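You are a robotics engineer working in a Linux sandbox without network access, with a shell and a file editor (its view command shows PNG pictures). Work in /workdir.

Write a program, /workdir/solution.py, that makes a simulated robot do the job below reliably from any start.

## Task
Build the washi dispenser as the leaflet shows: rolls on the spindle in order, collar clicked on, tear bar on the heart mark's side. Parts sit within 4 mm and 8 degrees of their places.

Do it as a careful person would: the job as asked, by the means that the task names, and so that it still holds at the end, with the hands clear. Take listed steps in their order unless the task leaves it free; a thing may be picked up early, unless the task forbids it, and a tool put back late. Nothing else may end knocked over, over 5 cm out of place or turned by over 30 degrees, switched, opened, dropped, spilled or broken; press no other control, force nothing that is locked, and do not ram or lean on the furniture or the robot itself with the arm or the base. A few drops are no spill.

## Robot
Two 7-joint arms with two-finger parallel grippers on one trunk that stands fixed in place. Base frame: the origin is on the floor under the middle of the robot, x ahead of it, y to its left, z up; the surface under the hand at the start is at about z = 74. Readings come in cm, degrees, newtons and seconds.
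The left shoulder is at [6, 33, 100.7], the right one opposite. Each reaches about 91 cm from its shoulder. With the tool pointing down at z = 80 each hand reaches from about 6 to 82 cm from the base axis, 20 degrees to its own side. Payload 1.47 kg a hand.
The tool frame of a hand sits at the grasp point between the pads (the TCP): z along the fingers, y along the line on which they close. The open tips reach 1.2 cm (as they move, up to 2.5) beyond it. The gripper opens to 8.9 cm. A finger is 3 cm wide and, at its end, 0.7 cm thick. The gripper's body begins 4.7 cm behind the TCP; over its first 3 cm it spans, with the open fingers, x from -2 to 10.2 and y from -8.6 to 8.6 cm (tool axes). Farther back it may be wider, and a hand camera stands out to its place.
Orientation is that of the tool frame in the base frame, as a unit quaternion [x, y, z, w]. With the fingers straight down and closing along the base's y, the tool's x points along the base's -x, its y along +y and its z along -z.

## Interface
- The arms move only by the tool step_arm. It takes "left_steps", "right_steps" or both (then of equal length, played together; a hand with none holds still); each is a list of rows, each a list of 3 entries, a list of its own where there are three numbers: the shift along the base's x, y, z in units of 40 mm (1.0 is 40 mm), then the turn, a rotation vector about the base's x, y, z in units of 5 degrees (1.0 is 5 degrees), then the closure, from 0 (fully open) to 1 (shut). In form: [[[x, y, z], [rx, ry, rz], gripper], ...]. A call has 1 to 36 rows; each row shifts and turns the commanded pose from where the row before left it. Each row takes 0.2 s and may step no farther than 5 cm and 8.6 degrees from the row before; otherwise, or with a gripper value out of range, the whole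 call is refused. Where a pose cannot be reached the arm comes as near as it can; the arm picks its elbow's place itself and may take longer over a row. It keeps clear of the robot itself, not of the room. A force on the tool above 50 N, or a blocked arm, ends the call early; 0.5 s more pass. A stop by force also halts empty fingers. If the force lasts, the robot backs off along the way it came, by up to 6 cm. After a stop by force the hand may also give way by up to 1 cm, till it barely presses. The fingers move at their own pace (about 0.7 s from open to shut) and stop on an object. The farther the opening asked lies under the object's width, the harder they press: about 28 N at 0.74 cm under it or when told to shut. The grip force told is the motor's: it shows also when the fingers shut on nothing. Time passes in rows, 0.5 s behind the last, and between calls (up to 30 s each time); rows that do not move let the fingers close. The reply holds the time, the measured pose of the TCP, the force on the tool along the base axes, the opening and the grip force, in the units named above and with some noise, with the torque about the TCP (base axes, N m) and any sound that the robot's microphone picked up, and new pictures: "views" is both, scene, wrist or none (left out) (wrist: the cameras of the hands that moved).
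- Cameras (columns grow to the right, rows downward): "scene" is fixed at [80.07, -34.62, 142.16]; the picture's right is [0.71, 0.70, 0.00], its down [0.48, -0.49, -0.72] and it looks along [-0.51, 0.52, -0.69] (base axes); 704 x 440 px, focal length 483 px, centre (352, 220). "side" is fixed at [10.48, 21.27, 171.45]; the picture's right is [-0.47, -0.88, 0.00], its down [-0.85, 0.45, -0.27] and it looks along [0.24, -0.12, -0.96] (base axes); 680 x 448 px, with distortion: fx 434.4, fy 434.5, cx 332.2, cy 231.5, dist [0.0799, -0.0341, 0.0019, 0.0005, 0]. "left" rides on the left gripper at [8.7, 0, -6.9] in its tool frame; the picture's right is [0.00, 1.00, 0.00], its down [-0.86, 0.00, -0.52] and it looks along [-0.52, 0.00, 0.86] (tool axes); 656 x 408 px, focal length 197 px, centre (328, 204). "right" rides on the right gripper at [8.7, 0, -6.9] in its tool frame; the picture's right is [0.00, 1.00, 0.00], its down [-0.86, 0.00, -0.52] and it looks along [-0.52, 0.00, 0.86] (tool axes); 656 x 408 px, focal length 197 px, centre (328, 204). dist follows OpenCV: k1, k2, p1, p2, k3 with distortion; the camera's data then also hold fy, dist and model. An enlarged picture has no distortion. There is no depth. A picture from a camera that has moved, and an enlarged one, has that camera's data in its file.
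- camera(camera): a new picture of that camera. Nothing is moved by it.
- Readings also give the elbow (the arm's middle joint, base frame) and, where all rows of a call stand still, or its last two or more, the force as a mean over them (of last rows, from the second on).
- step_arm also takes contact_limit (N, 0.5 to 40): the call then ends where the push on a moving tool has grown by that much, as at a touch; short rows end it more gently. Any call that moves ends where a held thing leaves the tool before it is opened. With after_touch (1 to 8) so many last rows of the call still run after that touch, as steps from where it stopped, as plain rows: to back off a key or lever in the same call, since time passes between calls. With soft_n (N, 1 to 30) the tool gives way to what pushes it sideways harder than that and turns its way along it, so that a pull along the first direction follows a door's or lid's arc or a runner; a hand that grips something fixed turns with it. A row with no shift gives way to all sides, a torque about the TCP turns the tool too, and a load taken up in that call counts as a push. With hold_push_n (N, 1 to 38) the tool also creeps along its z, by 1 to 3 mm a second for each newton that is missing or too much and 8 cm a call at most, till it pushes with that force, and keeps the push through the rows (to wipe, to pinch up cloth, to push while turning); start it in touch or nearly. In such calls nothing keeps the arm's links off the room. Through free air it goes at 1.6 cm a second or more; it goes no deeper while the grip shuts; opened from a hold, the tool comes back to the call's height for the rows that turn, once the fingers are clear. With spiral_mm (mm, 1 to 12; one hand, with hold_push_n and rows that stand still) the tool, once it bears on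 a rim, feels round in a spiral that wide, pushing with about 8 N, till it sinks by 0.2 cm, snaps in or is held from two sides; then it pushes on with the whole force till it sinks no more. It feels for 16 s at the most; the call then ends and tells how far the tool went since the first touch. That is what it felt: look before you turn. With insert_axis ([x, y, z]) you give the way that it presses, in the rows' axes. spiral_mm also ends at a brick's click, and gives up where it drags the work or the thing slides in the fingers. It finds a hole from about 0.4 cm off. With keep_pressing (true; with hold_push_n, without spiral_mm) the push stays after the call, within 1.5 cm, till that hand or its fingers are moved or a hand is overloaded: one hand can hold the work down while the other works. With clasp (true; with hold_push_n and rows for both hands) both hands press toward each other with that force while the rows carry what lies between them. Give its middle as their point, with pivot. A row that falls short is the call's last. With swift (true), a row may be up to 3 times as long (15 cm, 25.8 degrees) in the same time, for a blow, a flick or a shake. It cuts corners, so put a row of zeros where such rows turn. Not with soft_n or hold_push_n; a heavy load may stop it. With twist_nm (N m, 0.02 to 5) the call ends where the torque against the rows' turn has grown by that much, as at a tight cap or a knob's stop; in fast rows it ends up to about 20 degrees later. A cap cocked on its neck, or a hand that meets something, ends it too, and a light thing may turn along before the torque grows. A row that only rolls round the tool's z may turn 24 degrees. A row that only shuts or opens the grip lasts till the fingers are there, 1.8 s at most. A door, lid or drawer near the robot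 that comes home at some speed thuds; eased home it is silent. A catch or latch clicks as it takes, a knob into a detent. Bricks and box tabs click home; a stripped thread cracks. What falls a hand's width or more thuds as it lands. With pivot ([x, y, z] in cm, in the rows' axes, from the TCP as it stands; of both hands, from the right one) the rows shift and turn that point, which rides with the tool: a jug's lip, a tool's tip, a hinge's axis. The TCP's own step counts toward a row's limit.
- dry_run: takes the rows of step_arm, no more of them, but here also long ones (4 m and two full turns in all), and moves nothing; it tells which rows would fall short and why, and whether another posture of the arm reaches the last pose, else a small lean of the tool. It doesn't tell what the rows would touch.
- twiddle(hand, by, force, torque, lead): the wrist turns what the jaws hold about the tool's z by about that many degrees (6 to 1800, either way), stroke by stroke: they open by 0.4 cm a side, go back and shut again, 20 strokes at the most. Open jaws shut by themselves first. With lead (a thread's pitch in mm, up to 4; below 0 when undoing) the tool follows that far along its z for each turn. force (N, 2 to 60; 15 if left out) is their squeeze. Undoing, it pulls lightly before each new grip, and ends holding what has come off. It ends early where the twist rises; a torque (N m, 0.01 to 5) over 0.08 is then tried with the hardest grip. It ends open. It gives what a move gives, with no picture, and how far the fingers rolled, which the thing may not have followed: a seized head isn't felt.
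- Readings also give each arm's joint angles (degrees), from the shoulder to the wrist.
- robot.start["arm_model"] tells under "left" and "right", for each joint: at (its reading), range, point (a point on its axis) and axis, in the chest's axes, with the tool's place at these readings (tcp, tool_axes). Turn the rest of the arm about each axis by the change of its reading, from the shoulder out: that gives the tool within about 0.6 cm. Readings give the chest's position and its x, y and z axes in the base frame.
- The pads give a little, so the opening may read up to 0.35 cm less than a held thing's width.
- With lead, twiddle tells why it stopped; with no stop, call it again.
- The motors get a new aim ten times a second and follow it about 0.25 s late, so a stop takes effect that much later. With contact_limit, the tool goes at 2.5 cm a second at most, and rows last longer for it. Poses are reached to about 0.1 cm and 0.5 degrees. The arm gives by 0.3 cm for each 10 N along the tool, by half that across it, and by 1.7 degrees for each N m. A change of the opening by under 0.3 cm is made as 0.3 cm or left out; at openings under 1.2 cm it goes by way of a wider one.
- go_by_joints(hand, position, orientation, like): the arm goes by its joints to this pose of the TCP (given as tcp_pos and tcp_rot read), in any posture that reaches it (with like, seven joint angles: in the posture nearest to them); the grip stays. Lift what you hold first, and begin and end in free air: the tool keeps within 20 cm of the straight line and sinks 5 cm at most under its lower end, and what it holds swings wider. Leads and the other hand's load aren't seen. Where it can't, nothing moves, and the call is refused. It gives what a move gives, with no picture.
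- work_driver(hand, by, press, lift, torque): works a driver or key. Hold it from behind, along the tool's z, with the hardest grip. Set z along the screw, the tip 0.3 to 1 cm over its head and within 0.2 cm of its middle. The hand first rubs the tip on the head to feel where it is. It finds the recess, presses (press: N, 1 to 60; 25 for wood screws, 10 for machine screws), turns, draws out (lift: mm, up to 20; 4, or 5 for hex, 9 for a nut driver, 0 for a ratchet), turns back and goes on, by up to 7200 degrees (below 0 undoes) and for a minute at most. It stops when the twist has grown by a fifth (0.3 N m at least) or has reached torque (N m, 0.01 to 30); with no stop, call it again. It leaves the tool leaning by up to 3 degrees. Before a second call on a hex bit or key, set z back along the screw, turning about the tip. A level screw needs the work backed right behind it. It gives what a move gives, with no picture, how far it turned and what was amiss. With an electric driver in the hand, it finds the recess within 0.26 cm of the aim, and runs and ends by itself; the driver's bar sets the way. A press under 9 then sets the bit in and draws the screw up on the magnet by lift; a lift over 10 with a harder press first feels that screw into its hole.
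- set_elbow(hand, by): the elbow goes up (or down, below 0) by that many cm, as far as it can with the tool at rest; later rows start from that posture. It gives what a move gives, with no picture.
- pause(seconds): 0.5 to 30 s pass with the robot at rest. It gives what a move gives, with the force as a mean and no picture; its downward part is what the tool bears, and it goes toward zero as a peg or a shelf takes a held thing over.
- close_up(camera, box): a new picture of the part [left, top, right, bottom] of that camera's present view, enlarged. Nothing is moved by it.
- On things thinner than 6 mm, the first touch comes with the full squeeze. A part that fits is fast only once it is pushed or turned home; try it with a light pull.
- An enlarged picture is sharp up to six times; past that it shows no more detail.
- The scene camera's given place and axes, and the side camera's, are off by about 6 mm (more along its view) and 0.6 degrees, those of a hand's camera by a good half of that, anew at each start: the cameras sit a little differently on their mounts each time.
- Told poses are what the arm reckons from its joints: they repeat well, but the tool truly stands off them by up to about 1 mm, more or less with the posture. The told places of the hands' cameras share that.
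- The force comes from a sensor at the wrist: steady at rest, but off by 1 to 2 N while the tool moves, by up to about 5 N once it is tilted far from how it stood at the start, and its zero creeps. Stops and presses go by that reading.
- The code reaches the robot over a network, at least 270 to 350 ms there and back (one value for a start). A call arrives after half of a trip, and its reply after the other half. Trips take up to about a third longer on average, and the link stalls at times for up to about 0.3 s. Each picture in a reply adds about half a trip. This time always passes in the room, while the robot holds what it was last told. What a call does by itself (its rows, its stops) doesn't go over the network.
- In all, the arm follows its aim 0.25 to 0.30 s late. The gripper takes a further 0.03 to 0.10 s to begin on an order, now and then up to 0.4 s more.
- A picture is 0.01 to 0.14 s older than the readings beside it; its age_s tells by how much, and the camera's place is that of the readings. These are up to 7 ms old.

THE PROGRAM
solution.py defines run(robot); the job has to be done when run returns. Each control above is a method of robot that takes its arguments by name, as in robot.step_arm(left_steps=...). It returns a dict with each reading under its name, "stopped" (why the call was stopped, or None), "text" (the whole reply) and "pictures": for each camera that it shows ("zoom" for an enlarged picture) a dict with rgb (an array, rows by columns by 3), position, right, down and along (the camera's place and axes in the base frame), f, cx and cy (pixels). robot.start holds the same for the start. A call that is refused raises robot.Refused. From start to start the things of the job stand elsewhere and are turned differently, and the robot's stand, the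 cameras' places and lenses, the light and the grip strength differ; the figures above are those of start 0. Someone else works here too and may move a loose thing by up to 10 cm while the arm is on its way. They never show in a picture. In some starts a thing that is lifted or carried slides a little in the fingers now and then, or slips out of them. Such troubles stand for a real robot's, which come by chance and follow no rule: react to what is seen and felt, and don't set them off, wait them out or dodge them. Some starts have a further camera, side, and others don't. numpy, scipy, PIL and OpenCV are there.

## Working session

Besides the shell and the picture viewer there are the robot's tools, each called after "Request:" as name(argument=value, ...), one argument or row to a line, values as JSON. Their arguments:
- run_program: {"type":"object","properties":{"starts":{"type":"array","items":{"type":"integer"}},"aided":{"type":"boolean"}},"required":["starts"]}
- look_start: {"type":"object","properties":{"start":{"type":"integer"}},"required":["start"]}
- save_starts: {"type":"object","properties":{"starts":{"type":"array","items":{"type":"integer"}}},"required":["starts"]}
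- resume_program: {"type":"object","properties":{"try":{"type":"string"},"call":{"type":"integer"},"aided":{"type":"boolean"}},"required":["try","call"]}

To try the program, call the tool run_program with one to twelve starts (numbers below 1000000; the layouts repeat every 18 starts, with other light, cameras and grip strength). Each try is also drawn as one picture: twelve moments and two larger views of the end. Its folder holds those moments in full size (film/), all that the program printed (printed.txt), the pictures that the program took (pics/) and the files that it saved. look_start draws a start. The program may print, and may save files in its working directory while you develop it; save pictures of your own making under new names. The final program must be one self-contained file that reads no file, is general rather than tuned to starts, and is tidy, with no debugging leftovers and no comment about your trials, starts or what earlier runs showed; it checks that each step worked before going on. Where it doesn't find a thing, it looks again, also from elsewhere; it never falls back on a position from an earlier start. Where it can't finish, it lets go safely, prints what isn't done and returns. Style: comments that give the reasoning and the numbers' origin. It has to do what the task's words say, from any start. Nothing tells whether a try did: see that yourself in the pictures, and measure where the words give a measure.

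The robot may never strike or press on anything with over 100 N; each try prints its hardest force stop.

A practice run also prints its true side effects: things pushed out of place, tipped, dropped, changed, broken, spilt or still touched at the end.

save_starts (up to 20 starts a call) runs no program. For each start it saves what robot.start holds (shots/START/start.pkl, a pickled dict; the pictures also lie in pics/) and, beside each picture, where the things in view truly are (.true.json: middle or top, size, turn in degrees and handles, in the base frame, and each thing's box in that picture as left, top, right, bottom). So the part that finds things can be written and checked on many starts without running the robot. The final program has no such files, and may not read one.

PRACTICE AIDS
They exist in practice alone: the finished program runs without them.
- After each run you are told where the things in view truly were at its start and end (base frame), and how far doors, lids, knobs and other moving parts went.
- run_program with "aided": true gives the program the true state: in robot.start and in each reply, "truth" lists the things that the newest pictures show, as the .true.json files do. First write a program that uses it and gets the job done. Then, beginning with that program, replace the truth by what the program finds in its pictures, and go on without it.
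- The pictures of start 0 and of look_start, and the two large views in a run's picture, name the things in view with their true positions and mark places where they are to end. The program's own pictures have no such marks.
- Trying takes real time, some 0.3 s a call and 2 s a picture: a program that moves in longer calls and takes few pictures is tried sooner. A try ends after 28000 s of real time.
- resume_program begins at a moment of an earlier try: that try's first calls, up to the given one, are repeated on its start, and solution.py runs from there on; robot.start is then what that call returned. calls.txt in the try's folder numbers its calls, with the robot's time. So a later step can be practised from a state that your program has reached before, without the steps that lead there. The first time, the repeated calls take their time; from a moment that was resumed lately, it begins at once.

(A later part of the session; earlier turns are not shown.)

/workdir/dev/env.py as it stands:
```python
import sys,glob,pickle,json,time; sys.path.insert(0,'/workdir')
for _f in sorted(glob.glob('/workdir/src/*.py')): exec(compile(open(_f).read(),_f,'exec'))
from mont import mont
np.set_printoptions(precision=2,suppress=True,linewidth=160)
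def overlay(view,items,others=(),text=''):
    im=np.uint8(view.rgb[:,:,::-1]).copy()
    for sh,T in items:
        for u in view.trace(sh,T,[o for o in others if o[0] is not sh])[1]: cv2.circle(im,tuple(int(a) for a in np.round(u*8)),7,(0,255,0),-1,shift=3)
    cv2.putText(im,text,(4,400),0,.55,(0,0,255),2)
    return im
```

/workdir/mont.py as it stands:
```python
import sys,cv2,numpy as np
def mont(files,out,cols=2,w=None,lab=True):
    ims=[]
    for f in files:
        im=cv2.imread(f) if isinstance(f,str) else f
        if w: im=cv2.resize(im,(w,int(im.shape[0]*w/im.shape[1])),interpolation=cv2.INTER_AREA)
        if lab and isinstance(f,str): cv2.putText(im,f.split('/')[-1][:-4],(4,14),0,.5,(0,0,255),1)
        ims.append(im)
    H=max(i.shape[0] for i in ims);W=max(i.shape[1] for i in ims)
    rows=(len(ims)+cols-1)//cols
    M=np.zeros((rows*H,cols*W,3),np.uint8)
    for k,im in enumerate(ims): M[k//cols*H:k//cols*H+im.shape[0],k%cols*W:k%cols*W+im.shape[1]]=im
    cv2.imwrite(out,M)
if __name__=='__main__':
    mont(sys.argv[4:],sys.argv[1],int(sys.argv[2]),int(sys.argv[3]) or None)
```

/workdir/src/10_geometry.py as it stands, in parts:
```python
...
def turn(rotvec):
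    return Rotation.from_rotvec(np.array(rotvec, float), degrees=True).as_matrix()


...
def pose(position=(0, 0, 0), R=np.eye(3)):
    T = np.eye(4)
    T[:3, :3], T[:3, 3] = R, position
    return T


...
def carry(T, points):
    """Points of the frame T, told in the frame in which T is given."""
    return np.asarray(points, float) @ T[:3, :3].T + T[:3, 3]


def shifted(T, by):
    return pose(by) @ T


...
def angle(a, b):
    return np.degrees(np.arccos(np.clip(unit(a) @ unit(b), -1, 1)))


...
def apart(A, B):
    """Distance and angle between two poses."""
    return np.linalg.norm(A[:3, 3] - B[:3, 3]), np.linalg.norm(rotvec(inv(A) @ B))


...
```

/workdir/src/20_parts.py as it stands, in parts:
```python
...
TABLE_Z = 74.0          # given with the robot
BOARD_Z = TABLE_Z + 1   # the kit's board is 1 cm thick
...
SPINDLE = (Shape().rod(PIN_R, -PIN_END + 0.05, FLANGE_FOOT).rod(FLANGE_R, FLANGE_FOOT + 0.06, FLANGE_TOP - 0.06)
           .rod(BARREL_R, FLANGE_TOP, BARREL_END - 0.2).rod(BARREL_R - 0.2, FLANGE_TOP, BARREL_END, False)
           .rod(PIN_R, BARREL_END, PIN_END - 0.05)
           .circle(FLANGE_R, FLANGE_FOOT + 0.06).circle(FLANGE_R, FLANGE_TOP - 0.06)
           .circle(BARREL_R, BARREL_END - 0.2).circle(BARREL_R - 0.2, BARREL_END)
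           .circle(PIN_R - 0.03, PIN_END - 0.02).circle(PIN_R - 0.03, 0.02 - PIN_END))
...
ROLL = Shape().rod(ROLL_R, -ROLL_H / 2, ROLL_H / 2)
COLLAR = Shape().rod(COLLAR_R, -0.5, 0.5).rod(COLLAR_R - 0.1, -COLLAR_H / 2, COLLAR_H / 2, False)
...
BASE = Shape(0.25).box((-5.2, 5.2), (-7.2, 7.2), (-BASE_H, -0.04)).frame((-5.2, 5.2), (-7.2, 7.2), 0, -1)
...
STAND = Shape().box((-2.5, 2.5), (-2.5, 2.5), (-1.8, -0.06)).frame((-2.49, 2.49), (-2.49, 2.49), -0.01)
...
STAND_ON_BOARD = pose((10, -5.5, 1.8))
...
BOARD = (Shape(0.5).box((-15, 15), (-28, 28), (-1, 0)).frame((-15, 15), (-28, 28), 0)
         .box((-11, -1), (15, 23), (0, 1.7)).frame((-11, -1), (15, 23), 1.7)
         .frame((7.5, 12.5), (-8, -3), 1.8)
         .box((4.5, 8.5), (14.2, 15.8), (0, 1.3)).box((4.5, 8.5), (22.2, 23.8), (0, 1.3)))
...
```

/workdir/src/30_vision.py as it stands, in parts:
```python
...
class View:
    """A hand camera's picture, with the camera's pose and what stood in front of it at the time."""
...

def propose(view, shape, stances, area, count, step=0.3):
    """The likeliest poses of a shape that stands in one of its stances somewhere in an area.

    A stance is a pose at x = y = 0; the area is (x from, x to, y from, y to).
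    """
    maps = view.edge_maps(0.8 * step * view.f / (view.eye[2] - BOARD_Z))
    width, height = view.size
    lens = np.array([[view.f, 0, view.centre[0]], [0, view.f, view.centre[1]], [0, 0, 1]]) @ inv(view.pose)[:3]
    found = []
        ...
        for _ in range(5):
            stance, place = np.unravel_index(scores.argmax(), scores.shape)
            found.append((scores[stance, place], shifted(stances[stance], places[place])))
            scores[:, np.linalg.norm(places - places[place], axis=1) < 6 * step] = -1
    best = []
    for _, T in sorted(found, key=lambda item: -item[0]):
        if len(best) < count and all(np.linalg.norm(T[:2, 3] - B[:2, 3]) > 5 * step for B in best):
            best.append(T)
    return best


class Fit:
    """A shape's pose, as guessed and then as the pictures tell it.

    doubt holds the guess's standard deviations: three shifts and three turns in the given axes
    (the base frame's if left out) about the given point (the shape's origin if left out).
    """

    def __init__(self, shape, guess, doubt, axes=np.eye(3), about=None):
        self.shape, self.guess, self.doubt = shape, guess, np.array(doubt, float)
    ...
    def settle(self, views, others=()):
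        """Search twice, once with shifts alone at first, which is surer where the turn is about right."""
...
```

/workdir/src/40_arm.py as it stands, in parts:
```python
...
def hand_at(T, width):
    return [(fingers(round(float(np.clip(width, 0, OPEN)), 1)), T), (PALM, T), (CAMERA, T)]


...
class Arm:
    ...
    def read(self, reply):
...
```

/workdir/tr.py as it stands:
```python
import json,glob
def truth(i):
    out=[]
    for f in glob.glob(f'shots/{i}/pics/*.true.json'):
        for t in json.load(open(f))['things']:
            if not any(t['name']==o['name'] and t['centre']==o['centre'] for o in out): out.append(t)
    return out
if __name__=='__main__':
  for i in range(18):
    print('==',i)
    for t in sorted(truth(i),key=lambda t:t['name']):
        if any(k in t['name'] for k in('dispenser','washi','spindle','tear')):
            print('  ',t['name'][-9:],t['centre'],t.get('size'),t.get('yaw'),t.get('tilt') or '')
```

Request:
run_program(
  starts=[18,38,57,78,98,117,138,161],
)

```text
start 18: the program crashed; ended at 37 s after 17 calls; force stops 0; side effects: none; picture: runs/008_start18/film.png
truly, at the start (base frame, cm): dispenser cheek middle [30.2, 31.4, 78.7], turned -90.0 degrees; dispenser cheek middle [36.2, 31.4, 78.7], turned -90.0 degrees; tear bar middle [45.7, 31.0, 76.5], turned -90.0 degrees; roll spindle middle [47.1, 18.9, 76.7], turned -54.0 degrees; washi roll middle [27.4, -0.7, 75.8], turned 68.0 degrees; washi roll middle [41.9, -12.3, 75.8], turned 45.0 degrees; washi roll middle [54.1, 17.2, 75.8], turned -68.0 degrees; washi roll middle [51.7, -11.3, 75.8], turned 38.0 degrees; washi roll middle [29.5, -14.0, 75.8], turned 162.0 degrees; spindle collar middle [53.6, 0.7, 75.6], turned 45.0 degrees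; dispenser base middle [34.2, 12.0, 76.0], turned -90.0 degrees; dispenser kit board middle [39.2, 12.0, 75.4], turned -90.0 degrees; dispenser leaflet middle [71.3, 11.1, 87.3], turned -86.0 degrees; folded teal t-shirt middle [58.2, -28.4, 77.0], turned -89.0 degrees; yellow t-shirt middle [61.4, 53.3, 77.7], its own corners (two of the hem, then the upper outer ends) [[62.8, 48.4, 74.5], [56.8, 50.2, 74.6], [52.7, 53.1, 74.5], [62.7, 56.8, 74.6]], the middle of its top edge [56.8, 51.5, 79.1], 18% lying open; folded teal t-shirt middle [58.8, -27.9, 75.0], turned -91.0 degrees
truly, at the end (base frame, cm): dispenser cheek middle [30.2, 31.4, 78.7], turned -90.0 degrees; dispenser cheek middle [36.2, 31.4, 78.7], turned -90.0 degrees; tear bar middle [45.7, 31.0, 76.5], turned -90.0 degrees; roll spindle middle [47.1, 18.9, 76.7], turned -54.0 degrees; washi roll middle [27.4, -0.7, 75.8], turned 68.0 degrees; washi roll middle [41.9, -12.3, 75.8], turned 45.0 degrees; washi roll middle [54.1, 17.2, 75.8], turned -68.0 degrees; washi roll middle [51.7, -11.3, 75.8], turned 38.0 degrees; washi roll middle [29.5, -14.0, 75.8], turned 162.0 degrees; spindle collar middle [53.6, 0.7, 75.6], turned 45.0 degrees; dispenser base middle [34.2, 12.0, 76.0], turned -90.0 degrees; dispenser kit board middle [39.2, 12.0, 75.4], turned -90.0 degrees; dispenser leaflet middle [71.3, 11.1, 87.3], turned -86.0 degrees
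left [ 0.17 -0.08 -0.35] [0.11 0.22 0.25] [34.18 12.06 77.  ] 27.2
Traceback (most recent call last):
  File "solution.py", line 974, in run
    job.calibrate(arm)
    ~~~~~~~~~~~~~^^^^^
  File "solution.py", line 929, in calibrate
    if self.look_from_above([arm], self.base.pose[:3, 3], (azimuth, azimuth - 20, azimuth + 20), elevation, 28):
       ~~~~~~~~~~~~~~~~~~~~^^^^^^^^^^^^^^^^^^^^^^^^^^^^^^^^^^^^^^^^^^^^^^^^^^^^^^^^^^^^^^^^^^^^^^^^^^^^^^^^^^^^
  File "solution.py", line 870, in look_from_above
    self.travel(*best, unseen=True)
    ~~~~~~~~~~~^^^^^^^^^^^^^^^^^^^^
  File "solution.py", line 843, in travel
    raise Trouble(f"there is no clear way for the {arm.side} arm")
<run_path>.Trouble: there is no clear way for the right arm

start 38: the program ran to its end; ended at 63 s after 32 calls; force stops 0; side effects: none; picture: runs/008_start38/film.png
truly, at the start (base frame, cm): dispenser cheek middle [40.2, 16.4, 78.7], turned -90.0 degrees; dispenser cheek middle [46.2, 16.4, 78.7], turned -90.0 degrees; tear bar middle [55.7, 16.0, 76.5], turned -90.0 degrees; roll spindle middle [48.7, 9.2, 77.2], turned 141.0 degrees; washi roll middle [33.3, -13.4, 75.5], turned 127.0 degrees; washi roll middle [55.4, -26.3, 75.8], turned 124.0 degrees; washi roll middle [64.7, 0.2, 75.6], turned 50.0 degrees; washi roll middle [63.0, -15.7, 75.8], turned 82.0 degrees; washi roll middle [55.9, 0.7, 75.8], turned 136.0 degrees; spindle collar middle [53.4, -6.8, 75.6], turned -81.0 degrees; dispenser base middle [44.2, -3.0, 76.0], turned -90.0 degrees; dispenser kit board middle [49.2, -3.0, 75.4], turned -90.0 degrees; yellow t-shirt middle [71.3, 38.3, 77.7], its own corners (two of the hem, then the upper outer ends) [[72.8, 33.5, 74.5], [66.8,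 35.2, 74.6], [62.6, 38.1, 74.5], [72.6, 41.8, 74.6]], the middle of its top edge [66.8, 36.5, 79.1], 18% lying open; t-shirt basket middle [70.2, 38.0, 77.2], turned 0.0 degrees
truly, at the end (base frame, cm): dispenser cheek middle [40.2, 16.4, 78.7], turned -90.0 degrees; dispenser cheek middle [46.2, 16.4, 78.7], turned -90.0 degrees; tear bar middle [55.7, 16.0, 76.5], turned -90.0 degrees; roll spindle middle [48.7, 9.2, 77.2], turned 141.0 degrees; washi roll middle [33.3, -13.4, 75.5], turned 127.0 degrees; washi roll middle [55.4, -26.3, 75.8], turned 124.0 degrees; washi roll middle [64.7, 0.2, 75.6], turned 50.0 degrees; washi roll middle [63.0, -15.7, 75.8], turned 82.0 degrees; washi roll middle [55.9, 0.7, 75.8], turned 136.0 degrees; spindle collar middle [53.4, -6.8, 75.6], turned -81.0 degrees; dispenser leaflet middle [83.1, -1.6, 87.3], turned -78.0 degrees; dispenser kit board middle [49.2, -3.0, 75.4], turned -90.0 degrees; dispenser base middle [44.2, -3.0, 76.0], turned -90.0 degrees
left [-0.48 -0.04 -0.18] [-0.69  0.06 -0.03] [44.27 -2.98 77.  ] 25.1
right [-0.33 -0.27  0.5 ] [-0.06  0.11  0.06] [44.15 -2.85 77.  ] 44.8

start 57: the program ran to its end; ended at 62 s after 31 calls; force stops 0; side effects: none; picture: runs/008_start57/film.png
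truly, at the start (base frame, cm): dispenser cheek middle [45.2, 16.4, 78.7], turned -90.0 degrees; dispenser cheek middle [51.2, 16.4, 78.7], turned -90.0 degrees; tear bar middle [60.7, 16.0, 76.5], turned -90.0 degrees; roll spindle middle [69.8, -24.9, 80.5], turned -163.0 degrees; washi roll middle [38.6, -31.4, 75.3], turned -53.0 degrees; washi roll middle [48.5, -25.0, 75.8], turned -29.0 degrees; washi roll middle [47.7, -17.4, 75.8], turned 119.0 degrees; washi roll middle [56.5, -19.5, 75.8], turned 124.0 degrees; washi roll middle [38.0, -10.2, 75.4], turned 151.0 degrees; spindle collar middle [61.4, -0.6, 75.6], turned -23.0 degrees; dispenser base middle [49.2, -3.0, 76.0], turned -90.0 degrees; dispenser kit board middle [54.2, -3.0, 75.4], turned -90.0 degrees
truly, at the end (base frame, cm): dispenser cheek middle [45.2, 16.4, 78.7], turned -90.0 degrees; dispenser cheek middle [51.2, 16.4, 78.7], turned -90.0 degrees; tear bar middle [60.7, 16.0, 76.5], turned -90.0 degrees; roll spindle middle [69.8, -24.9, 80.5], turned -163.0 degrees; washi roll middle [38.6, -31.4, 75.3], turned -53.0 degrees; washi roll middle [48.5, -25.0, 75.8], turned -29.0 degrees; washi roll middle [47.7, -17.4, 75.8], turned 119.0 degrees; washi roll middle [56.5, -19.5, 75.8], turned 124.0 degrees; washi roll middle [38.0, -10.2, 75.4], turned 151.0 degrees; spindle collar middle [61.4, -0.6, 75.6], turned -23.0 degrees; dispenser base middle [49.2, -3.0, 76.0], turned -90.0 degrees; dispenser leaflet middle [88.1, 2.6, 87.3], turned -93.0 degrees; dispenser kit board middle [54.2, -3.0, 75.4], turned -90.0 degrees; folded teal t-shirt middle [73.2, -43.4, 77.0], turned -89.0 degrees; folded teal t-shirt middle [73.8, -42.8, 75.0], turned -91.0 degrees
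left [ 0.09 -0.03 -0.02] [-0.08  0.1  -0.15] [49.12 -2.92 77.  ] 26.4
right [0.31 0.05 0.62] [ 0.15  0.18 -0.16] [49.14 -3.03 77.  ] 47.0

start 78: the program ran to its end; ended at 67 s after 32 calls; force stops 0; side effects: none; picture: runs/008_start78/film.png
truly, at the start (base frame, cm): dispenser cheek middle [35.2, 16.4, 78.7], turned -90.0 degrees; dispenser cheek middle [41.2, 16.4, 78.7], turned -90.0 degrees; tear bar middle [50.7, 16.0, 76.5], turned -90.0 degrees; roll spindle middle [57.1, -3.9, 76.5], turned -96.0 degrees; washi roll middle [31.2, -24.7, 75.8], turned 103.0 degrees; washi roll middle [52.9, -26.4, 75.8], turned -42.0 degrees; washi roll middle [28.4, -2.9, 75.5], turned 41.0 degrees; washi roll middle [55.5, -16.9, 75.8], turned 7.0 degrees; washi roll middle [48.3, -14.7, 75.8], turned -40.0 degrees; spindle collar middle [30.1, 7.1, 75.6], turned 143.0 degrees; dispenser base middle [39.2, -3.0, 76.0], turned -90.0 degrees; dispenser kit board middle [44.2, -3.0, 75.4], turned -90.0 degrees; folded teal t-shirt middle [63.2, -43.4, 77.0], turned -89.0 degrees; dispenser leaflet middle [77.3, -1.5, 87.3], turned -97.0 degrees; folded teal t-shirt middle [63.8, -42.8, 75.0], turned -91.0 degrees
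truly, at the end (base frame, cm): dispenser cheek middle [35.2, 16.4, 78.7], turned -90.0 degrees; dispenser cheek middle [41.2, 16.4, 78.7], turned -90.0 degrees; tear bar middle [50.7, 16.0, 76.5], turned -90.0 degrees; roll spindle middle [57.1, -3.9, 76.5], turned -96.0 degrees; washi roll middle [31.2, -24.7, 75.8], turned 103.0 degrees; washi roll middle [52.9, -26.4, 75.8], turned -42.0 degrees; washi roll middle [28.4, -2.9, 75.5], turned 41.0 degrees; washi roll middle [55.5, -16.9, 75.8], turned 7.0 degrees; washi roll middle [48.3, -14.7, 75.8], turned -40.0 degrees; spindle collar middle [30.1, 7.1, 75.6], turned 143.0 degrees; dispenser leaflet middle [77.3, -1.5, 87.3], turned -97.0 degrees; dispenser kit board middle [44.2, -3.0, 75.4], turned -90.0 degrees; dispenser base middle [39.2, -3.0, 76.0], turned -90.0 degrees
left [-0.32 -0.22  0.76] [ 0.37  0.21 -0.04] [39.18 -2.97 77.  ] 26.6
right [-0.37 -0.17  0.31] [ 0.03 -0.11 -0.16] [39.3  -2.96 77.  ] 47.2

start 98: the program ran to its end; ended at 67 s after 35 calls; force stops 0; side effects: none; picture: runs/008_start98/film.png
truly, at the start (base frame, cm): dispenser cheek middle [30.2, 26.4, 78.7], turned -90.0 degrees; dispenser cheek middle [36.2, 26.4, 78.7], turned -90.0 degrees; tear bar middle [45.7, 26.0, 76.5], turned -90.0 degrees; roll spindle middle [58.8, 26.8, 75.6], turned 8.0 degrees; washi roll middle [37.0, -14.6, 75.8], turned 60.0 degrees; washi roll middle [52.4, -14.5, 75.8], turned 177.0 degrees; washi roll middle [27.0, -18.7, 75.8], turned 120.0 degrees; washi roll middle [30.7, -4.6, 75.8], turned 152.0 degrees; washi roll middle [48.4, 6.7, 75.8], turned 15.0 degrees; spindle collar middle [48.8, -4.9, 75.6], turned 110.0 degrees; dispenser kit board middle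 [39.2, 7.0, 75.4], turned -90.0 degrees; dispenser base middle [34.2, 7.0, 76.0], turned -90.0 degrees; dispenser leaflet middle [73.4, 6.7, 87.3], turned -80.0 degrees; yellow t-shirt middle [61.4, 48.3, 77.7], its own corners (two of the hem, then the upper outer ends) [[62.8, 43.4, 74.5], [56.8, 45.2, 74.6], [52.7, 48.1, 74.5], [62.7, 51.8, 74.6]], the middle of its top edge [56.8, 46.5, 79.1], 18% lying open; t-shirt basket middle [60.2, 48.0, 77.2], turned 0.0 degrees; folded teal t-shirt middle [58.2, -33.4, 77.0], turned -89.0 degrees
truly, at the end (base frame, cm): dispenser cheek middle [30.2, 26.4, 78.7], turned -90.0 degrees; dispenser cheek middle [36.2, 26.4, 78.7], turned -90.0 degrees; tear bar middle [45.7, 26.0, 76.5], turned -90.0 degrees; roll spindle middle [58.8, 26.8, 75.6], turned 8.0 degrees; washi roll middle [37.0, -14.6, 75.8], turned 60.0 degrees; washi roll middle [52.4, -14.5, 75.8], turned 177.0 degrees; washi roll middle [27.0, -18.7, 75.8], turned 120.0 degrees; washi roll middle [30.7, -4.6, 75.8], turned 152.0 degrees; washi roll middle [48.4, 6.7, 75.8], turned 15.0 degrees; spindle collar middle [48.8, -4.9, 75.6], turned 110.0 degrees; dispenser base middle [34.2, 7.0, 76.0], turned -90.0 degrees; dispenser kit board middle [39.2, 7.0, 75.4], turned -90.0 degrees; dispenser leaflet middle [73.4, 6.7, 87.3], turned -80.0 degrees; folded teal t-shirt middle [58.2, -33.4, 77.0], turned -89.0 degrees; folded teal t-shirt middle [58.8, -32.9, 75.0], turned -91.0 degrees
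left [0.22 0.07 0.4 ] [ 0.25  0.24 -0.2 ] [34.17  6.91 77.  ] 25.3
right [-0.03  0.31  1.05] [ 0.35 -0.08 -0.32] [34.16  7.01 77.  ] 46.0

start 117: the program ran to its end; ended at 67 s after 34 calls; force stops 0; side effects: none; picture: runs/008_start117/film.png
truly, at the start (base frame, cm): dispenser cheek middle [40.2, 26.4, 78.7], turned -90.0 degrees; dispenser cheek middle [46.2, 26.4, 78.7], turned -90.0 degrees; tear bar middle [55.7, 26.0, 76.5], turned -90.0 degrees; roll spindle middle [55.9, 15.4, 76.7], turned -105.0 degrees; washi roll middle [37.2, -19.2, 75.8], turned -38.0 degrees; washi roll middle [63.9, -5.2, 75.8], turned -71.0 degrees; washi roll middle [34.4, 9.0, 75.8], turned 129.0 degrees; washi roll middle [34.3, -8.9, 75.8], turned -175.0 degrees; washi roll middle [56.6, 7.3, 75.8], turned 176.0 degrees; spindle collar middle [53.2, -8.9, 75.6], turned -112.0 degrees; dispenser base middle [44.2, 7.0, 76.0], turned -90.0 degrees; dispenser kit board middle [49.2, 7.0, 75.4], turned -90.0 degrees; dispenser leaflet middle [83.3, 4.6, 87.3], turned -94.0 degrees; folded teal t-shirt middle [68.2, -33.4, 77.0], turned -89.0 degrees; folded teal t-shirt middle [68.8, -32.8, 75.0], turned -91.0 degrees
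truly, at the end (base frame, cm): dispenser cheek middle [40.2, 26.4, 78.7], turned -90.0 degrees; dispenser cheek middle [46.2, 26.4, 78.7], turned -90.0 degrees; tear bar middle [55.7, 26.0, 76.5], turned -90.0 degrees; roll spindle middle [55.9, 15.4, 76.7], turned -105.0 degrees; washi roll middle [37.2, -19.2, 75.8], turned -38.0 degrees; washi roll middle [63.9, -5.2, 75.8], turned -71.0 degrees; washi roll middle [34.4, 9.0, 75.8], turned 129.0 degrees; washi roll middle [34.3, -8.9, 75.8], turned -175.0 degrees; washi roll middle [56.6, 7.3, 75.8], turned 176.0 degrees; spindle collar middle [53.2, -8.9, 75.6], turned -112.0 degrees; dispenser base middle [44.2, 7.0, 76.0], turned -90.0 degrees; dispenser leaflet middle [83.3, 4.6, 87.3], turned -94.0 degrees; dispenser kit board middle [49.2, 7.0, 75.4], turned -90.0 degrees; folded teal t-shirt middle [68.2, -33.4, 77.0], turned -89.0 degrees; folded teal t-shirt middle [68.8, -32.8, 75.0], turned -91.0 degrees
left [ 0.1  -0.31  0.15] [-0.09  0.26  0.18] [44.15  7.04 77.  ] 26.1
right [-0.06 -0.02 -0.07] [-0.26 -0.11  0.15] [44.24  6.99 77.  ] 45.7

start 138: the program crashed; ended at 31 s after 15 calls; force stops 0; side effects: none; picture: runs/008_start138/film.png
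truly, at the start (base frame, cm): dispenser cheek middle [30.2, 31.4, 78.7], turned -90.0 degrees; dispenser cheek middle [36.2, 31.4, 78.7], turned -90.0 degrees; tear bar middle [45.7, 31.0, 76.5], turned -90.0 degrees; roll spindle middle [52.0, 26.6, 76.7], turned -166.0 degrees; washi roll middle [29.2, -11.5, 75.8], turned -90.0 degrees; washi roll middle [42.8, -12.4, 75.8], turned 77.0 degrees; washi roll middle [26.9, -3.4, 75.8], turned -40.0 degrees; washi roll middle [24.4, 13.1, 75.8], turned 0.0 degrees; washi roll middle [48.7, -0.6, 75.8], turned -128.0 degrees; spindle collar middle [49.6, 17.2, 75.6], turned 74.0 degrees; yellow t-shirt middle [61.3, 53.3, 77.7], its own corners (two of the hem, then the upper outer ends) [[62.8, 48.5, 74.5], [56.8, 50.2, 74.6], [52.6, 53.1, 74.5], [62.6, 56.8, 74.6]], the middle of its top edge [56.8, 51.5, 79.1], 18% lying open; t-shirt basket middle [60.2, 53.0, 77.2], turned 0.0 degrees; dispenser base middle [34.2, 12.0, 76.0], turned -90.0 degrees; dispenser kit board middle [39.2, 12.0, 75.4], turned -90.0 degrees; folded teal t-shirt middle [58.2, -28.4, 77.0], turned -89.0 degrees; dispenser leaflet middle [68.9, 18.2, 87.3], turned -84.0 degrees
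truly, at the end (base frame, cm): dispenser cheek middle [30.2, 31.4, 78.7], turned -90.0 degrees; dispenser cheek middle [36.2, 31.4, 78.7], turned -90.0 degrees; tear bar middle [45.7, 31.0, 76.5], turned -90.0 degrees; roll spindle middle [52.0, 26.6, 76.7], turned -166.0 degrees; washi roll middle [29.2, -11.5, 75.8], turned -90.0 degrees; washi roll middle [42.8, -12.4, 75.8], turned 77.0 degrees; washi roll middle [26.9, -3.4, 75.8], turned -40.0 degrees; washi roll middle [24.4, 13.1, 75.8], turned 0.0 degrees; washi roll middle [48.7, -0.6, 75.8], turned -128.0 degrees; spindle collar middle [49.6, 17.2, 75.6], turned 74.0 degrees; dispenser base middle [34.2, 12.0, 76.0], turned -90.0 degrees; dispenser kit board middle [39.2, 12.0, 75.4], turned -90.0 degrees; dispenser leaflet middle [68.9, 18.2, 87.3], turned -84.0 degrees
left [ 0.31  0.26 -1.05] [ 0.14  0.13 -0.41] [34.13 12.04 77.  ] 20.4
Traceback (most recent call last):
  File "solution.py", line 974, in run
    job.calibrate(arm)
    ~~~~~~~~~~~~~^^^^^
  File "solution.py", line 929, in calibrate
    if self.look_from_above([arm], self.base.pose[:3, 3], (azimuth, azimuth - 20, azimuth + 20), elevation, 28):
       ~~~~~~~~~~~~~~~~~~~~^^^^^^^^^^^^^^^^^^^^^^^^^^^^^^^^^^^^^^^^^^^^^^^^^^^^^^^^^^^^^^^^^^^^^^^^^^^^^^^^^^^^
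  File "solution.py", line 870, in look_from_above
    self.travel(*best, unseen=True)
    ~~~~~~~~~~~^^^^^^^^^^^^^^^^^^^^
  File "solution.py", line 843, in travel
    raise Trouble(f"there is no clear way for the {arm.side} arm")
<run_path>.Trouble: there is no clear way for the right arm

start 161: the program ran to its end; ended at 66 s after 32 calls; force stops 0; side effects: none; picture: runs/008_start161/film.png
truly, at the start (base frame, cm): dispenser cheek middle [40.2, 26.4, 78.7], turned -90.0 degrees; dispenser cheek middle [46.2, 26.4, 78.7], turned -90.0 degrees; tear bar middle [55.7, 26.0, 76.5], turned -90.0 degrees; roll spindle middle [59.4, 32.8, 76.7], turned -123.0 degrees; washi roll middle [35.8, -19.4, 75.8], turned -57.0 degrees; washi roll middle [45.9, -14.6, 75.8], turned -54.0 degrees; washi roll middle [38.4, -9.0, 75.8], turned -59.0 degrees; washi roll middle [54.7, 5.9, 75.8], turned 80.0 degrees; washi roll middle [53.5, -3.6, 75.8], turned 104.0 degrees; spindle collar middle [60.5, -8.2, 75.6], turned -132.0 degrees; dispenser base middle [44.2, 7.0, 76.0], turned -90.0 degrees; dispenser kit board middle [49.2, 7.0, 75.4], turned -90.0 degrees; folded teal t-shirt middle [68.2, -33.4, 77.0], turned -89.0 degrees; folded teal t-shirt middle [68.8, -32.9, 75.0], turned -91.0 degrees
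truly, at the end (base frame, cm): dispenser cheek middle [40.2, 26.4, 78.7], turned -90.0 degrees; dispenser cheek middle [46.2, 26.4, 78.7], turned -90.0 degrees; tear bar middle [55.7, 26.0, 76.5], turned -90.0 degrees; roll spindle middle [59.4, 32.8, 76.7], turned -123.0 degrees; washi roll middle [35.8, -19.4, 75.8], turned -57.0 degrees; washi roll middle [45.9, -14.6, 75.8], turned -54.0 degrees; washi roll middle [38.4, -9.0, 75.8], turned -59.0 degrees; washi roll middle [54.7, 5.9, 75.8], turned 80.0 degrees; washi roll middle [53.5, -3.6, 75.8], turned 104.0 degrees; spindle collar middle [60.5, -8.2, 75.6], turned -132.0 degrees; dispenser leaflet middle [80.4, 10.6, 87.3], turned -86.0 degrees; dispenser base middle [44.2, 7.0, 76.0], turned -90.0 degrees; dispenser kit board middle [49.2, 7.0, 75.4], turned -90.0 degrees
left [0.08 0.14 0.49] [ 0.19  0.08 -0.29] [44.19  7.07 77.  ] 26.1
right [-0.25  0.06  0.07] [0.34 0.09 0.08] [44.21  7.15 77.  ] 47.1
```

```bash
cd /workdir; cat > dev/t6.py <<'E'
exec(open('/workdir/dev/env.py').read())
def views(D):
    out=[]
    for s in D['S']:
        o='left' if s['side']=='right' else 'right'
        out.append(View(s['pic'],D['mounts'][s['side']],hand_at(s['tools'][s['side']],8.9)[:2]+hand_at(s['tools'][o],8.9)))
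    return out
if __name__=='__main__':
  ims=[];L=[]
  for f in sorted(glob.glob('/workdir/runs/00[78]*/survey.pkl')):
    D=pickle.load(open(f,'rb'))
    if len(D['S'])<12: continue
    V=views(D)
    r=[Fit(BASE,D['base'],[.3,.3,.5,.3,.3,1]).settle([v]) for v in V[-4:-1]]
    print(f[-22:-11],[(np.round(a.pose[:3,3]-D['base'][:3,3],2).tolist(),round(float(a.score),2)) for a in r if a.count>150])
    if len(ims)<9: ims+=[np.uint8(s['pic']['rgb'][:,:,::-1]) for s in D['S'][-4:-1]]
    L.append(np.uint8(D['S'][-1]['pic']['rgb'][::-1,::-1,::-1]))
  mont(ims,'/workdir/v/a.png',3,600); mont(L,'/workdir/v/b.png',3,600)
E
python3 dev/t6.py
```

```text
/007_start1 [([0.16, -0.12, 0.15], 0.92), ([0.04, -0.15, 0.11], 0.93), ([-0.01, 0.03, 0.05], 0.91)]
/007_start4 [([0.0, 0.03, 0.09], 0.91), ([-0.07, 0.03, 0.03], 0.92), ([0.04, 0.03, 0.11], 0.91)]
08_start117 [([0.08, 0.02, 0.02], 0.95), ([-0.05, -0.02, 0.02], 0.95), ([0.01, -0.0, 0.21], 0.94)]
08_start161 [([0.08, -0.09, 0.07], 0.92), ([-0.01, -0.09, 0.07], 0.94), ([0.04, 0.04, 0.17], 0.95)]
008_start38 [([0.3, -0.14, 0.12], 0.88), ([0.15, -0.22, 0.09], 0.89), ([-0.03, -0.04, 0.22], 0.92)]
008_start57 [([-0.04, 0.17, 0.06], 0.92), ([-0.04, -0.04, 0.09], 0.91), ([-0.15, -0.05, 0.06], 0.91)]
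008_start78 [([0.04, -0.01, 0.07], 0.9), ([-0.1, -0.06, 0.07], 0.92), ([-0.02, 0.04, 0.11], 0.92)]
008_start98 [([0.08, -0.09, 0.04], 0.95), ([-0.02, -0.1, 0.03], 0.95), ([-0.15, -0.03, 0.07], 0.93)]
```

View /workdir/v/a.png

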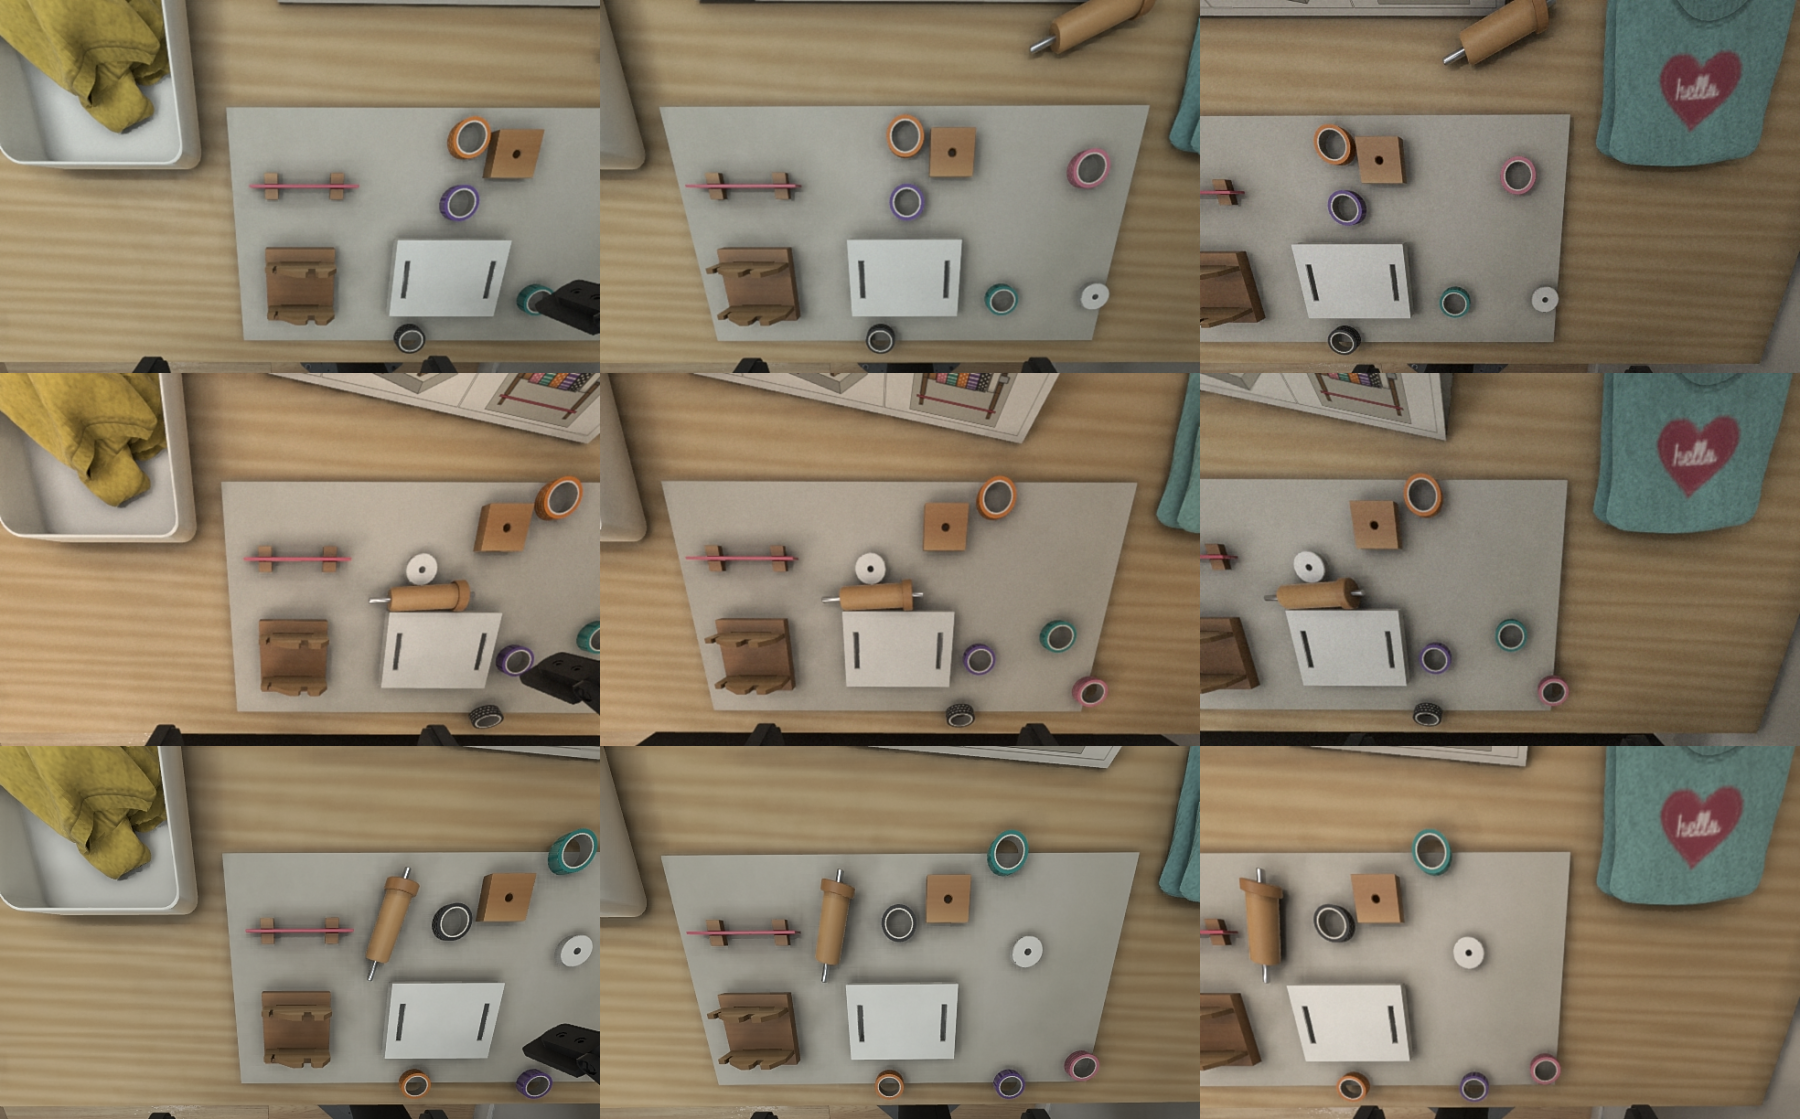

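View /workdir/v/b.png

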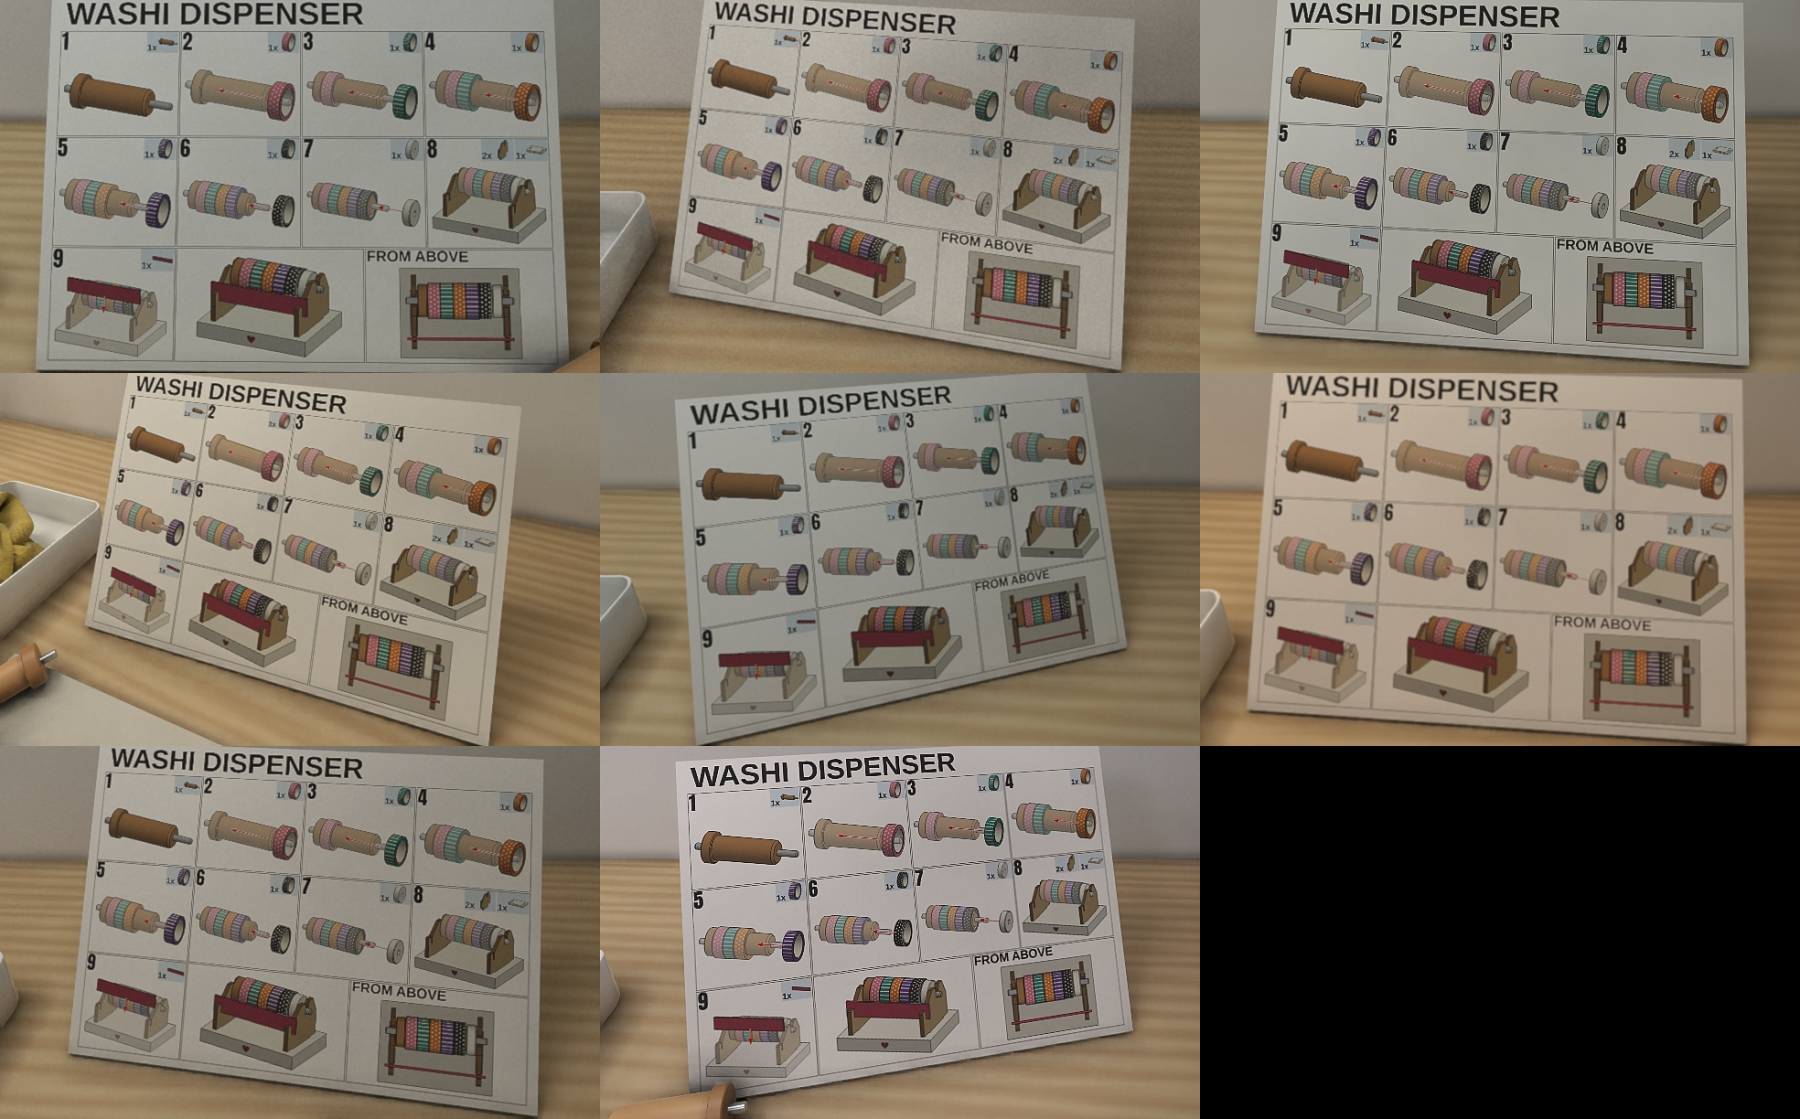

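```bash
cd /workdir; cat > dev/t7.py <<'E'
exec(open('/workdir/dev/t6.py').read().split("if __name__")[0])
from tr import truth
def disc_stances(h):
    S=[pose((BOARD_Z+h/2)*Z),pose((TABLE_Z+h/2)*Z)]
    S+=[pose((TABLE_Z+1.5)*Z,turn(a*Z)@turn(26*Y)) for a in range(0,360,45)]
    S+=[pose((BOARD_Z+1.7)*Z,turn(a*Z)@turn(90*Y)) for a in range(0,180,15)]
    return S
SP=[pose((z+1.7)*Z,turn(a*Z)@turn(93*Y)) for a in range(0,360,6) for z in (BOARD_Z-.3,)]+[pose((z+6.5)*Z) for z in (TABLE_Z,BOARD_Z)]
for f in sorted(glob.glob('/workdir/runs/00[78]*/survey.pkl')):
    D=pickle.load(open(f,'rb'))
    if len(D['S'])<12: continue
    i=int(f.split('start')[1].split('/')[0])%18
    V=views(D)[-4:-1]; B=D['board']; tr=truth(i); print('==',i)
    others=[(BOARD,shifted(B,-.1*Z)),(BASE,D['base']),(STAND,B@STAND_ON_BOARD)]
    for nm,sh,st,cnt,db in (('washi',ROLL,disc_stances(1.5),6,[.3,.3,.5,10,10,.01]),('collar',COLLAR,disc_stances(1.2),3,[.3,.3,.5,10,10,.01]),('roll spindle',SPINDLE,SP,3,[.5,.5,.5,4,4,.01])):
        t=time.time(); P=[]
        for v,y in zip(V,(19,0,-20)):
            c=carry(B,(2,y,0)); P+=propose(v,sh,st,(c[0]-22,c[0]+24,c[1]-15,c[1]+15),cnt)
        t1=time.time()
        F=sorted((Fit(sh,T,db,T[:3,:3]).settle(V,others) for T in P),key=lambda f:-f.score); K=[]
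        for a in F:
            if all(apart(a.pose,b.pose)[0]>2 for b in K): K.append(a)
        T=[x for x in tr if nm in x['name']]
        s=''
        for a in K[:len(T)+2]:
            x=min(T,key=lambda x:np.linalg.norm(x['centre']-a.pose[:3,3])); e=a.pose[:3,3]-x['centre']
            s+=f" {a.score:.2f}"+(f"({np.linalg.norm(e[:2]):.2f},{e[2]:.2f},{angle(a.pose[:3,2],Z):.0f}/{x['tilt']})" if np.linalg.norm(e)<1.5 else 'F')
        print(nm[:7],f'{t1-t:.0f}+{time.time()-t1:.0f}s',s)
E
python3 dev/t7.py
```

```text
== 1
washi 1+4s  0.76(0.12,0.16,1/0) 0.74(0.15,0.19,2/0) 0.74(0.26,0.27,7/0) 0.70(0.08,0.41,1/0) 0.69(0.24,0.43,2/0) 0.49F 0.47F
collar 1+2s  0.72(0.26,0.51,0/0) 0.61F 0.61F
roll sp 3+3s  0.43(0.26,-0.59,92/93) 0.34F 0.34F
== 4
washi 1+4s  0.77(0.03,-0.02,0/0) 0.69(0.04,0.10,2/0) 0.67(0.07,0.07,4/0) 0.67(0.10,0.09,29/29) 0.49F 0.46F 0.45F
collar 1+2s  0.75(0.03,0.08,1/0) 0.59F 0.59F
roll sp 3+3s  0.51(0.05,-0.10,93/93) 0.44F 0.34F
== 9
washi 1+4s  0.81(0.10,0.01,2/0) 0.79(0.14,-0.09,1/0) 0.70(0.21,0.07,3/0) 0.60(0.07,0.17,17/0) 0.53(0.22,0.10,15/0) 0.51F 0.49F
collar 1+2s  0.74(0.12,0.01,1/0) 0.65F 0.61F
roll sp 4+3s  0.53(0.11,0.03,93/93) 0.37F 0.34F
== 17
washi 1+5s  0.79(0.16,0.14,1/0) 0.78(0.16,0.22,1/0) 0.76(0.23,0.24,1/0) 0.73(0.25,0.35,3/0) 0.63(0.28,0.11,5/0) 0.54F 0.53F
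collar 1+2s  0.74(0.20,0.12,2/0) 0.63F 0.62F
roll sp 4+3s  0.52(0.17,0.03,92/93) 0.44F 0.38F
== 2
washi 1+4s  0.66(0.29,0.55,8/0) 0.65(0.06,0.24,4/0) 0.61(0.22,0.02,3/0) 0.60(0.14,0.23,30/28) 0.49F 0.46F 0.43(0.30,0.22,27/22)
collar 1+2s  0.65(0.11,0.20,3/0) 0.59F 0.55F
roll sp 3+3s  0.41(0.05,-0.06,89/87) 0.38F 0.37F
== 3
washi 1+4s  0.69(0.14,0.06,2/0) 0.69(0.08,0.12,4/0) 0.68(0.14,-0.14,4/0) 0.65(0.31,-0.24,24/20) 0.58F 0.52F 0.49(0.25,-0.02,22/18)
collar 1+2s  0.78(0.14,-0.10,2/0) 0.61F 0.60F
roll sp 3+3s  0.40F 0.31F 0.31F
== 6
washi 1+4s  0.78(0.18,0.09,0/0) 0.76(0.15,0.01,2/0) 0.76(0.12,0.03,2/0) 0.52(0.18,0.11,29/24) 0.51(0.30,0.06,9/0) 0.48F 0.45F
collar 1+2s  0.75(0.08,0.21,1/0) 0.62F 0.58F
roll sp 3+3s  0.47(0.12,0.04,90/90) 0.44F 0.38F
== 8
washi 1+4s  0.82(0.12,0.30,1/0) 0.74(0.09,0.08,1/0) 0.73(0.05,0.24,2/0) 0.73(0.07,0.09,1/0) 0.72(0.02,0.15,1/0) 0.52F 0.51F
collar 1+2s  0.71(0.03,0.16,2/0) 0.62F 0.62F
roll sp 3+3s  0.55(0.05,-0.08,93/93) 0.42F 0.38F
```

```bash
cd /workdir; cat > dev/t8.py <<'E'
exec(open('/workdir/dev/t7.py').read().split("for f in sorted")[0])
src=open('/workdir/src/30_vision.py').read()
exec(src[src.index('def propose'):src.index('class Fit')].replace("    return best","    return [(max(s for s,U in found if U is T),T) for T in best]"))
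for f in sorted(glob.glob('/workdir/runs/00[78]*/survey.pkl')):
    D=pickle.load(open(f,'rb'))
    if len(D['S'])<12: continue
    i=int(f.split('start')[1].split('/')[0])%18
    V=views(D)[-4:-1]; B=D['board']; tr=truth(i); print('==',i)
    others=[(BOARD,shifted(B,-.1*Z)),(BASE,D['base']),(STAND,B@STAND_ON_BOARD)]
    for nm,sh,st,cnt,db in (('washi',ROLL,disc_stances(1.5),7,[.3,.3,.5,10,10,.01]),('collar',COLLAR,disc_stances(1.2),3,[.3,.3,.5,10,10,.01]),('roll spindle',SPINDLE,SP,3,[.5,.5,.5,4,4,.01])):
        T=[x for x in tr if nm in x['name']]; s=''
        for v,y in zip(V,(19,0,-20)):
            c=carry(B,(2,y,0)); P=propose(v,sh,st,(c[0]-22,c[0]+24,c[1]-14,c[1]+14),cnt)
            n=sum(abs(x['centre'][1]-c[1])<14 for x in T); s+=f' |{n}:'
            for sc,U in P[:n+1]:
                ok=min(np.linalg.norm(x['centre']-U[:3,3]) for x in T)<1.5
                s+=f" {sc*100:.0f}{'' if ok else 'F'}"
        print(nm[:6],s)
E
python3 dev/t8.py
```

```text
== 1
washi  |0: 42F |4: 60 59 59 58 37F |2: 53 46 36F
collar  |0: 31F |0: 56F |1: 56 49F
roll s  |0: 24F |0: 55F |1: 44F 24
== 4
washi  |0: 43F |3: 57 55 44 39F |5: 52 50 49 44 41 21F
collar  |0: 27F |1: 60 53F |0: 50F
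roll s  |0: 24F |1: 48F 31 |0: 26F
== 9
washi  |0: 47F |3: 66 63 57 33F |3: 60 55 53 41F
collar  |0: 34F |0: 61F |1: 62 56F
roll s  |1: 31 25F |1: 58F 32 |0: 44F
== 17
washi  |0: 43F |2: 66 63 36F |4: 65 61 59 54 43F
collar  |0: 31F |0: 61F |1: 64 60F
roll s  |1: 27 22F |0: 57F |0: 40F
== 2
washi  |0: 37F |4: 63 54 50 41F 40F |3: 60 58 39 38F
collar  |0: 29F |1: 60 58F |0: 56F
roll s  |1: 24F 22 |1: 55F 38F |0: 49F
== 3
washi  |0: 39F |1: 52 45 |5: 56 53 52 46 31F 31
collar  |0: 33F |1: 61 46F |0: 52F
roll s  |0: 22F |0: 42F |1: 39F 26F
== 6
washi  |0: 39F |2: 63 46 38 |4: 62 58 57 48 39F
collar  |1: 56 28F |1: 59F 58 |0: 57F
roll s  |0: 21F |1: 31 27F |0: 40F
== 8
washi  |0: 46F |2: 66 60 41F |4: 57 56 54 50 40F
collar  |0: 32F |1: 64 61F |1: 63 55F
roll s  |1: 29 25F |0: 49F |0: 30F
```

```bash
cd /workdir; python3 - <<'E'
import glob,json,cv2,numpy as np,pickle
import sys; sys.path.insert(0,'.')
from mont import mont
D=pickle.load(open('dev/geo.pkl','rb'))
print({k:len(v) for k,v in D.items()})
ims=[np.uint8(z['rgb'][:,:,::-1]) for k in('bar','rack','spindle') for z in D[k][:3]]
mont(ims,'v/a.png',3,600)
E
```

```text
{'base': 10, 'block': 3, 'collar': 3, 'roll': 3, 'spindle': 2, 'rack': 4, 'bar': 4, 'cheekgrip': 1, 'cheekheld': 1, 'cheekside': 2}
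```

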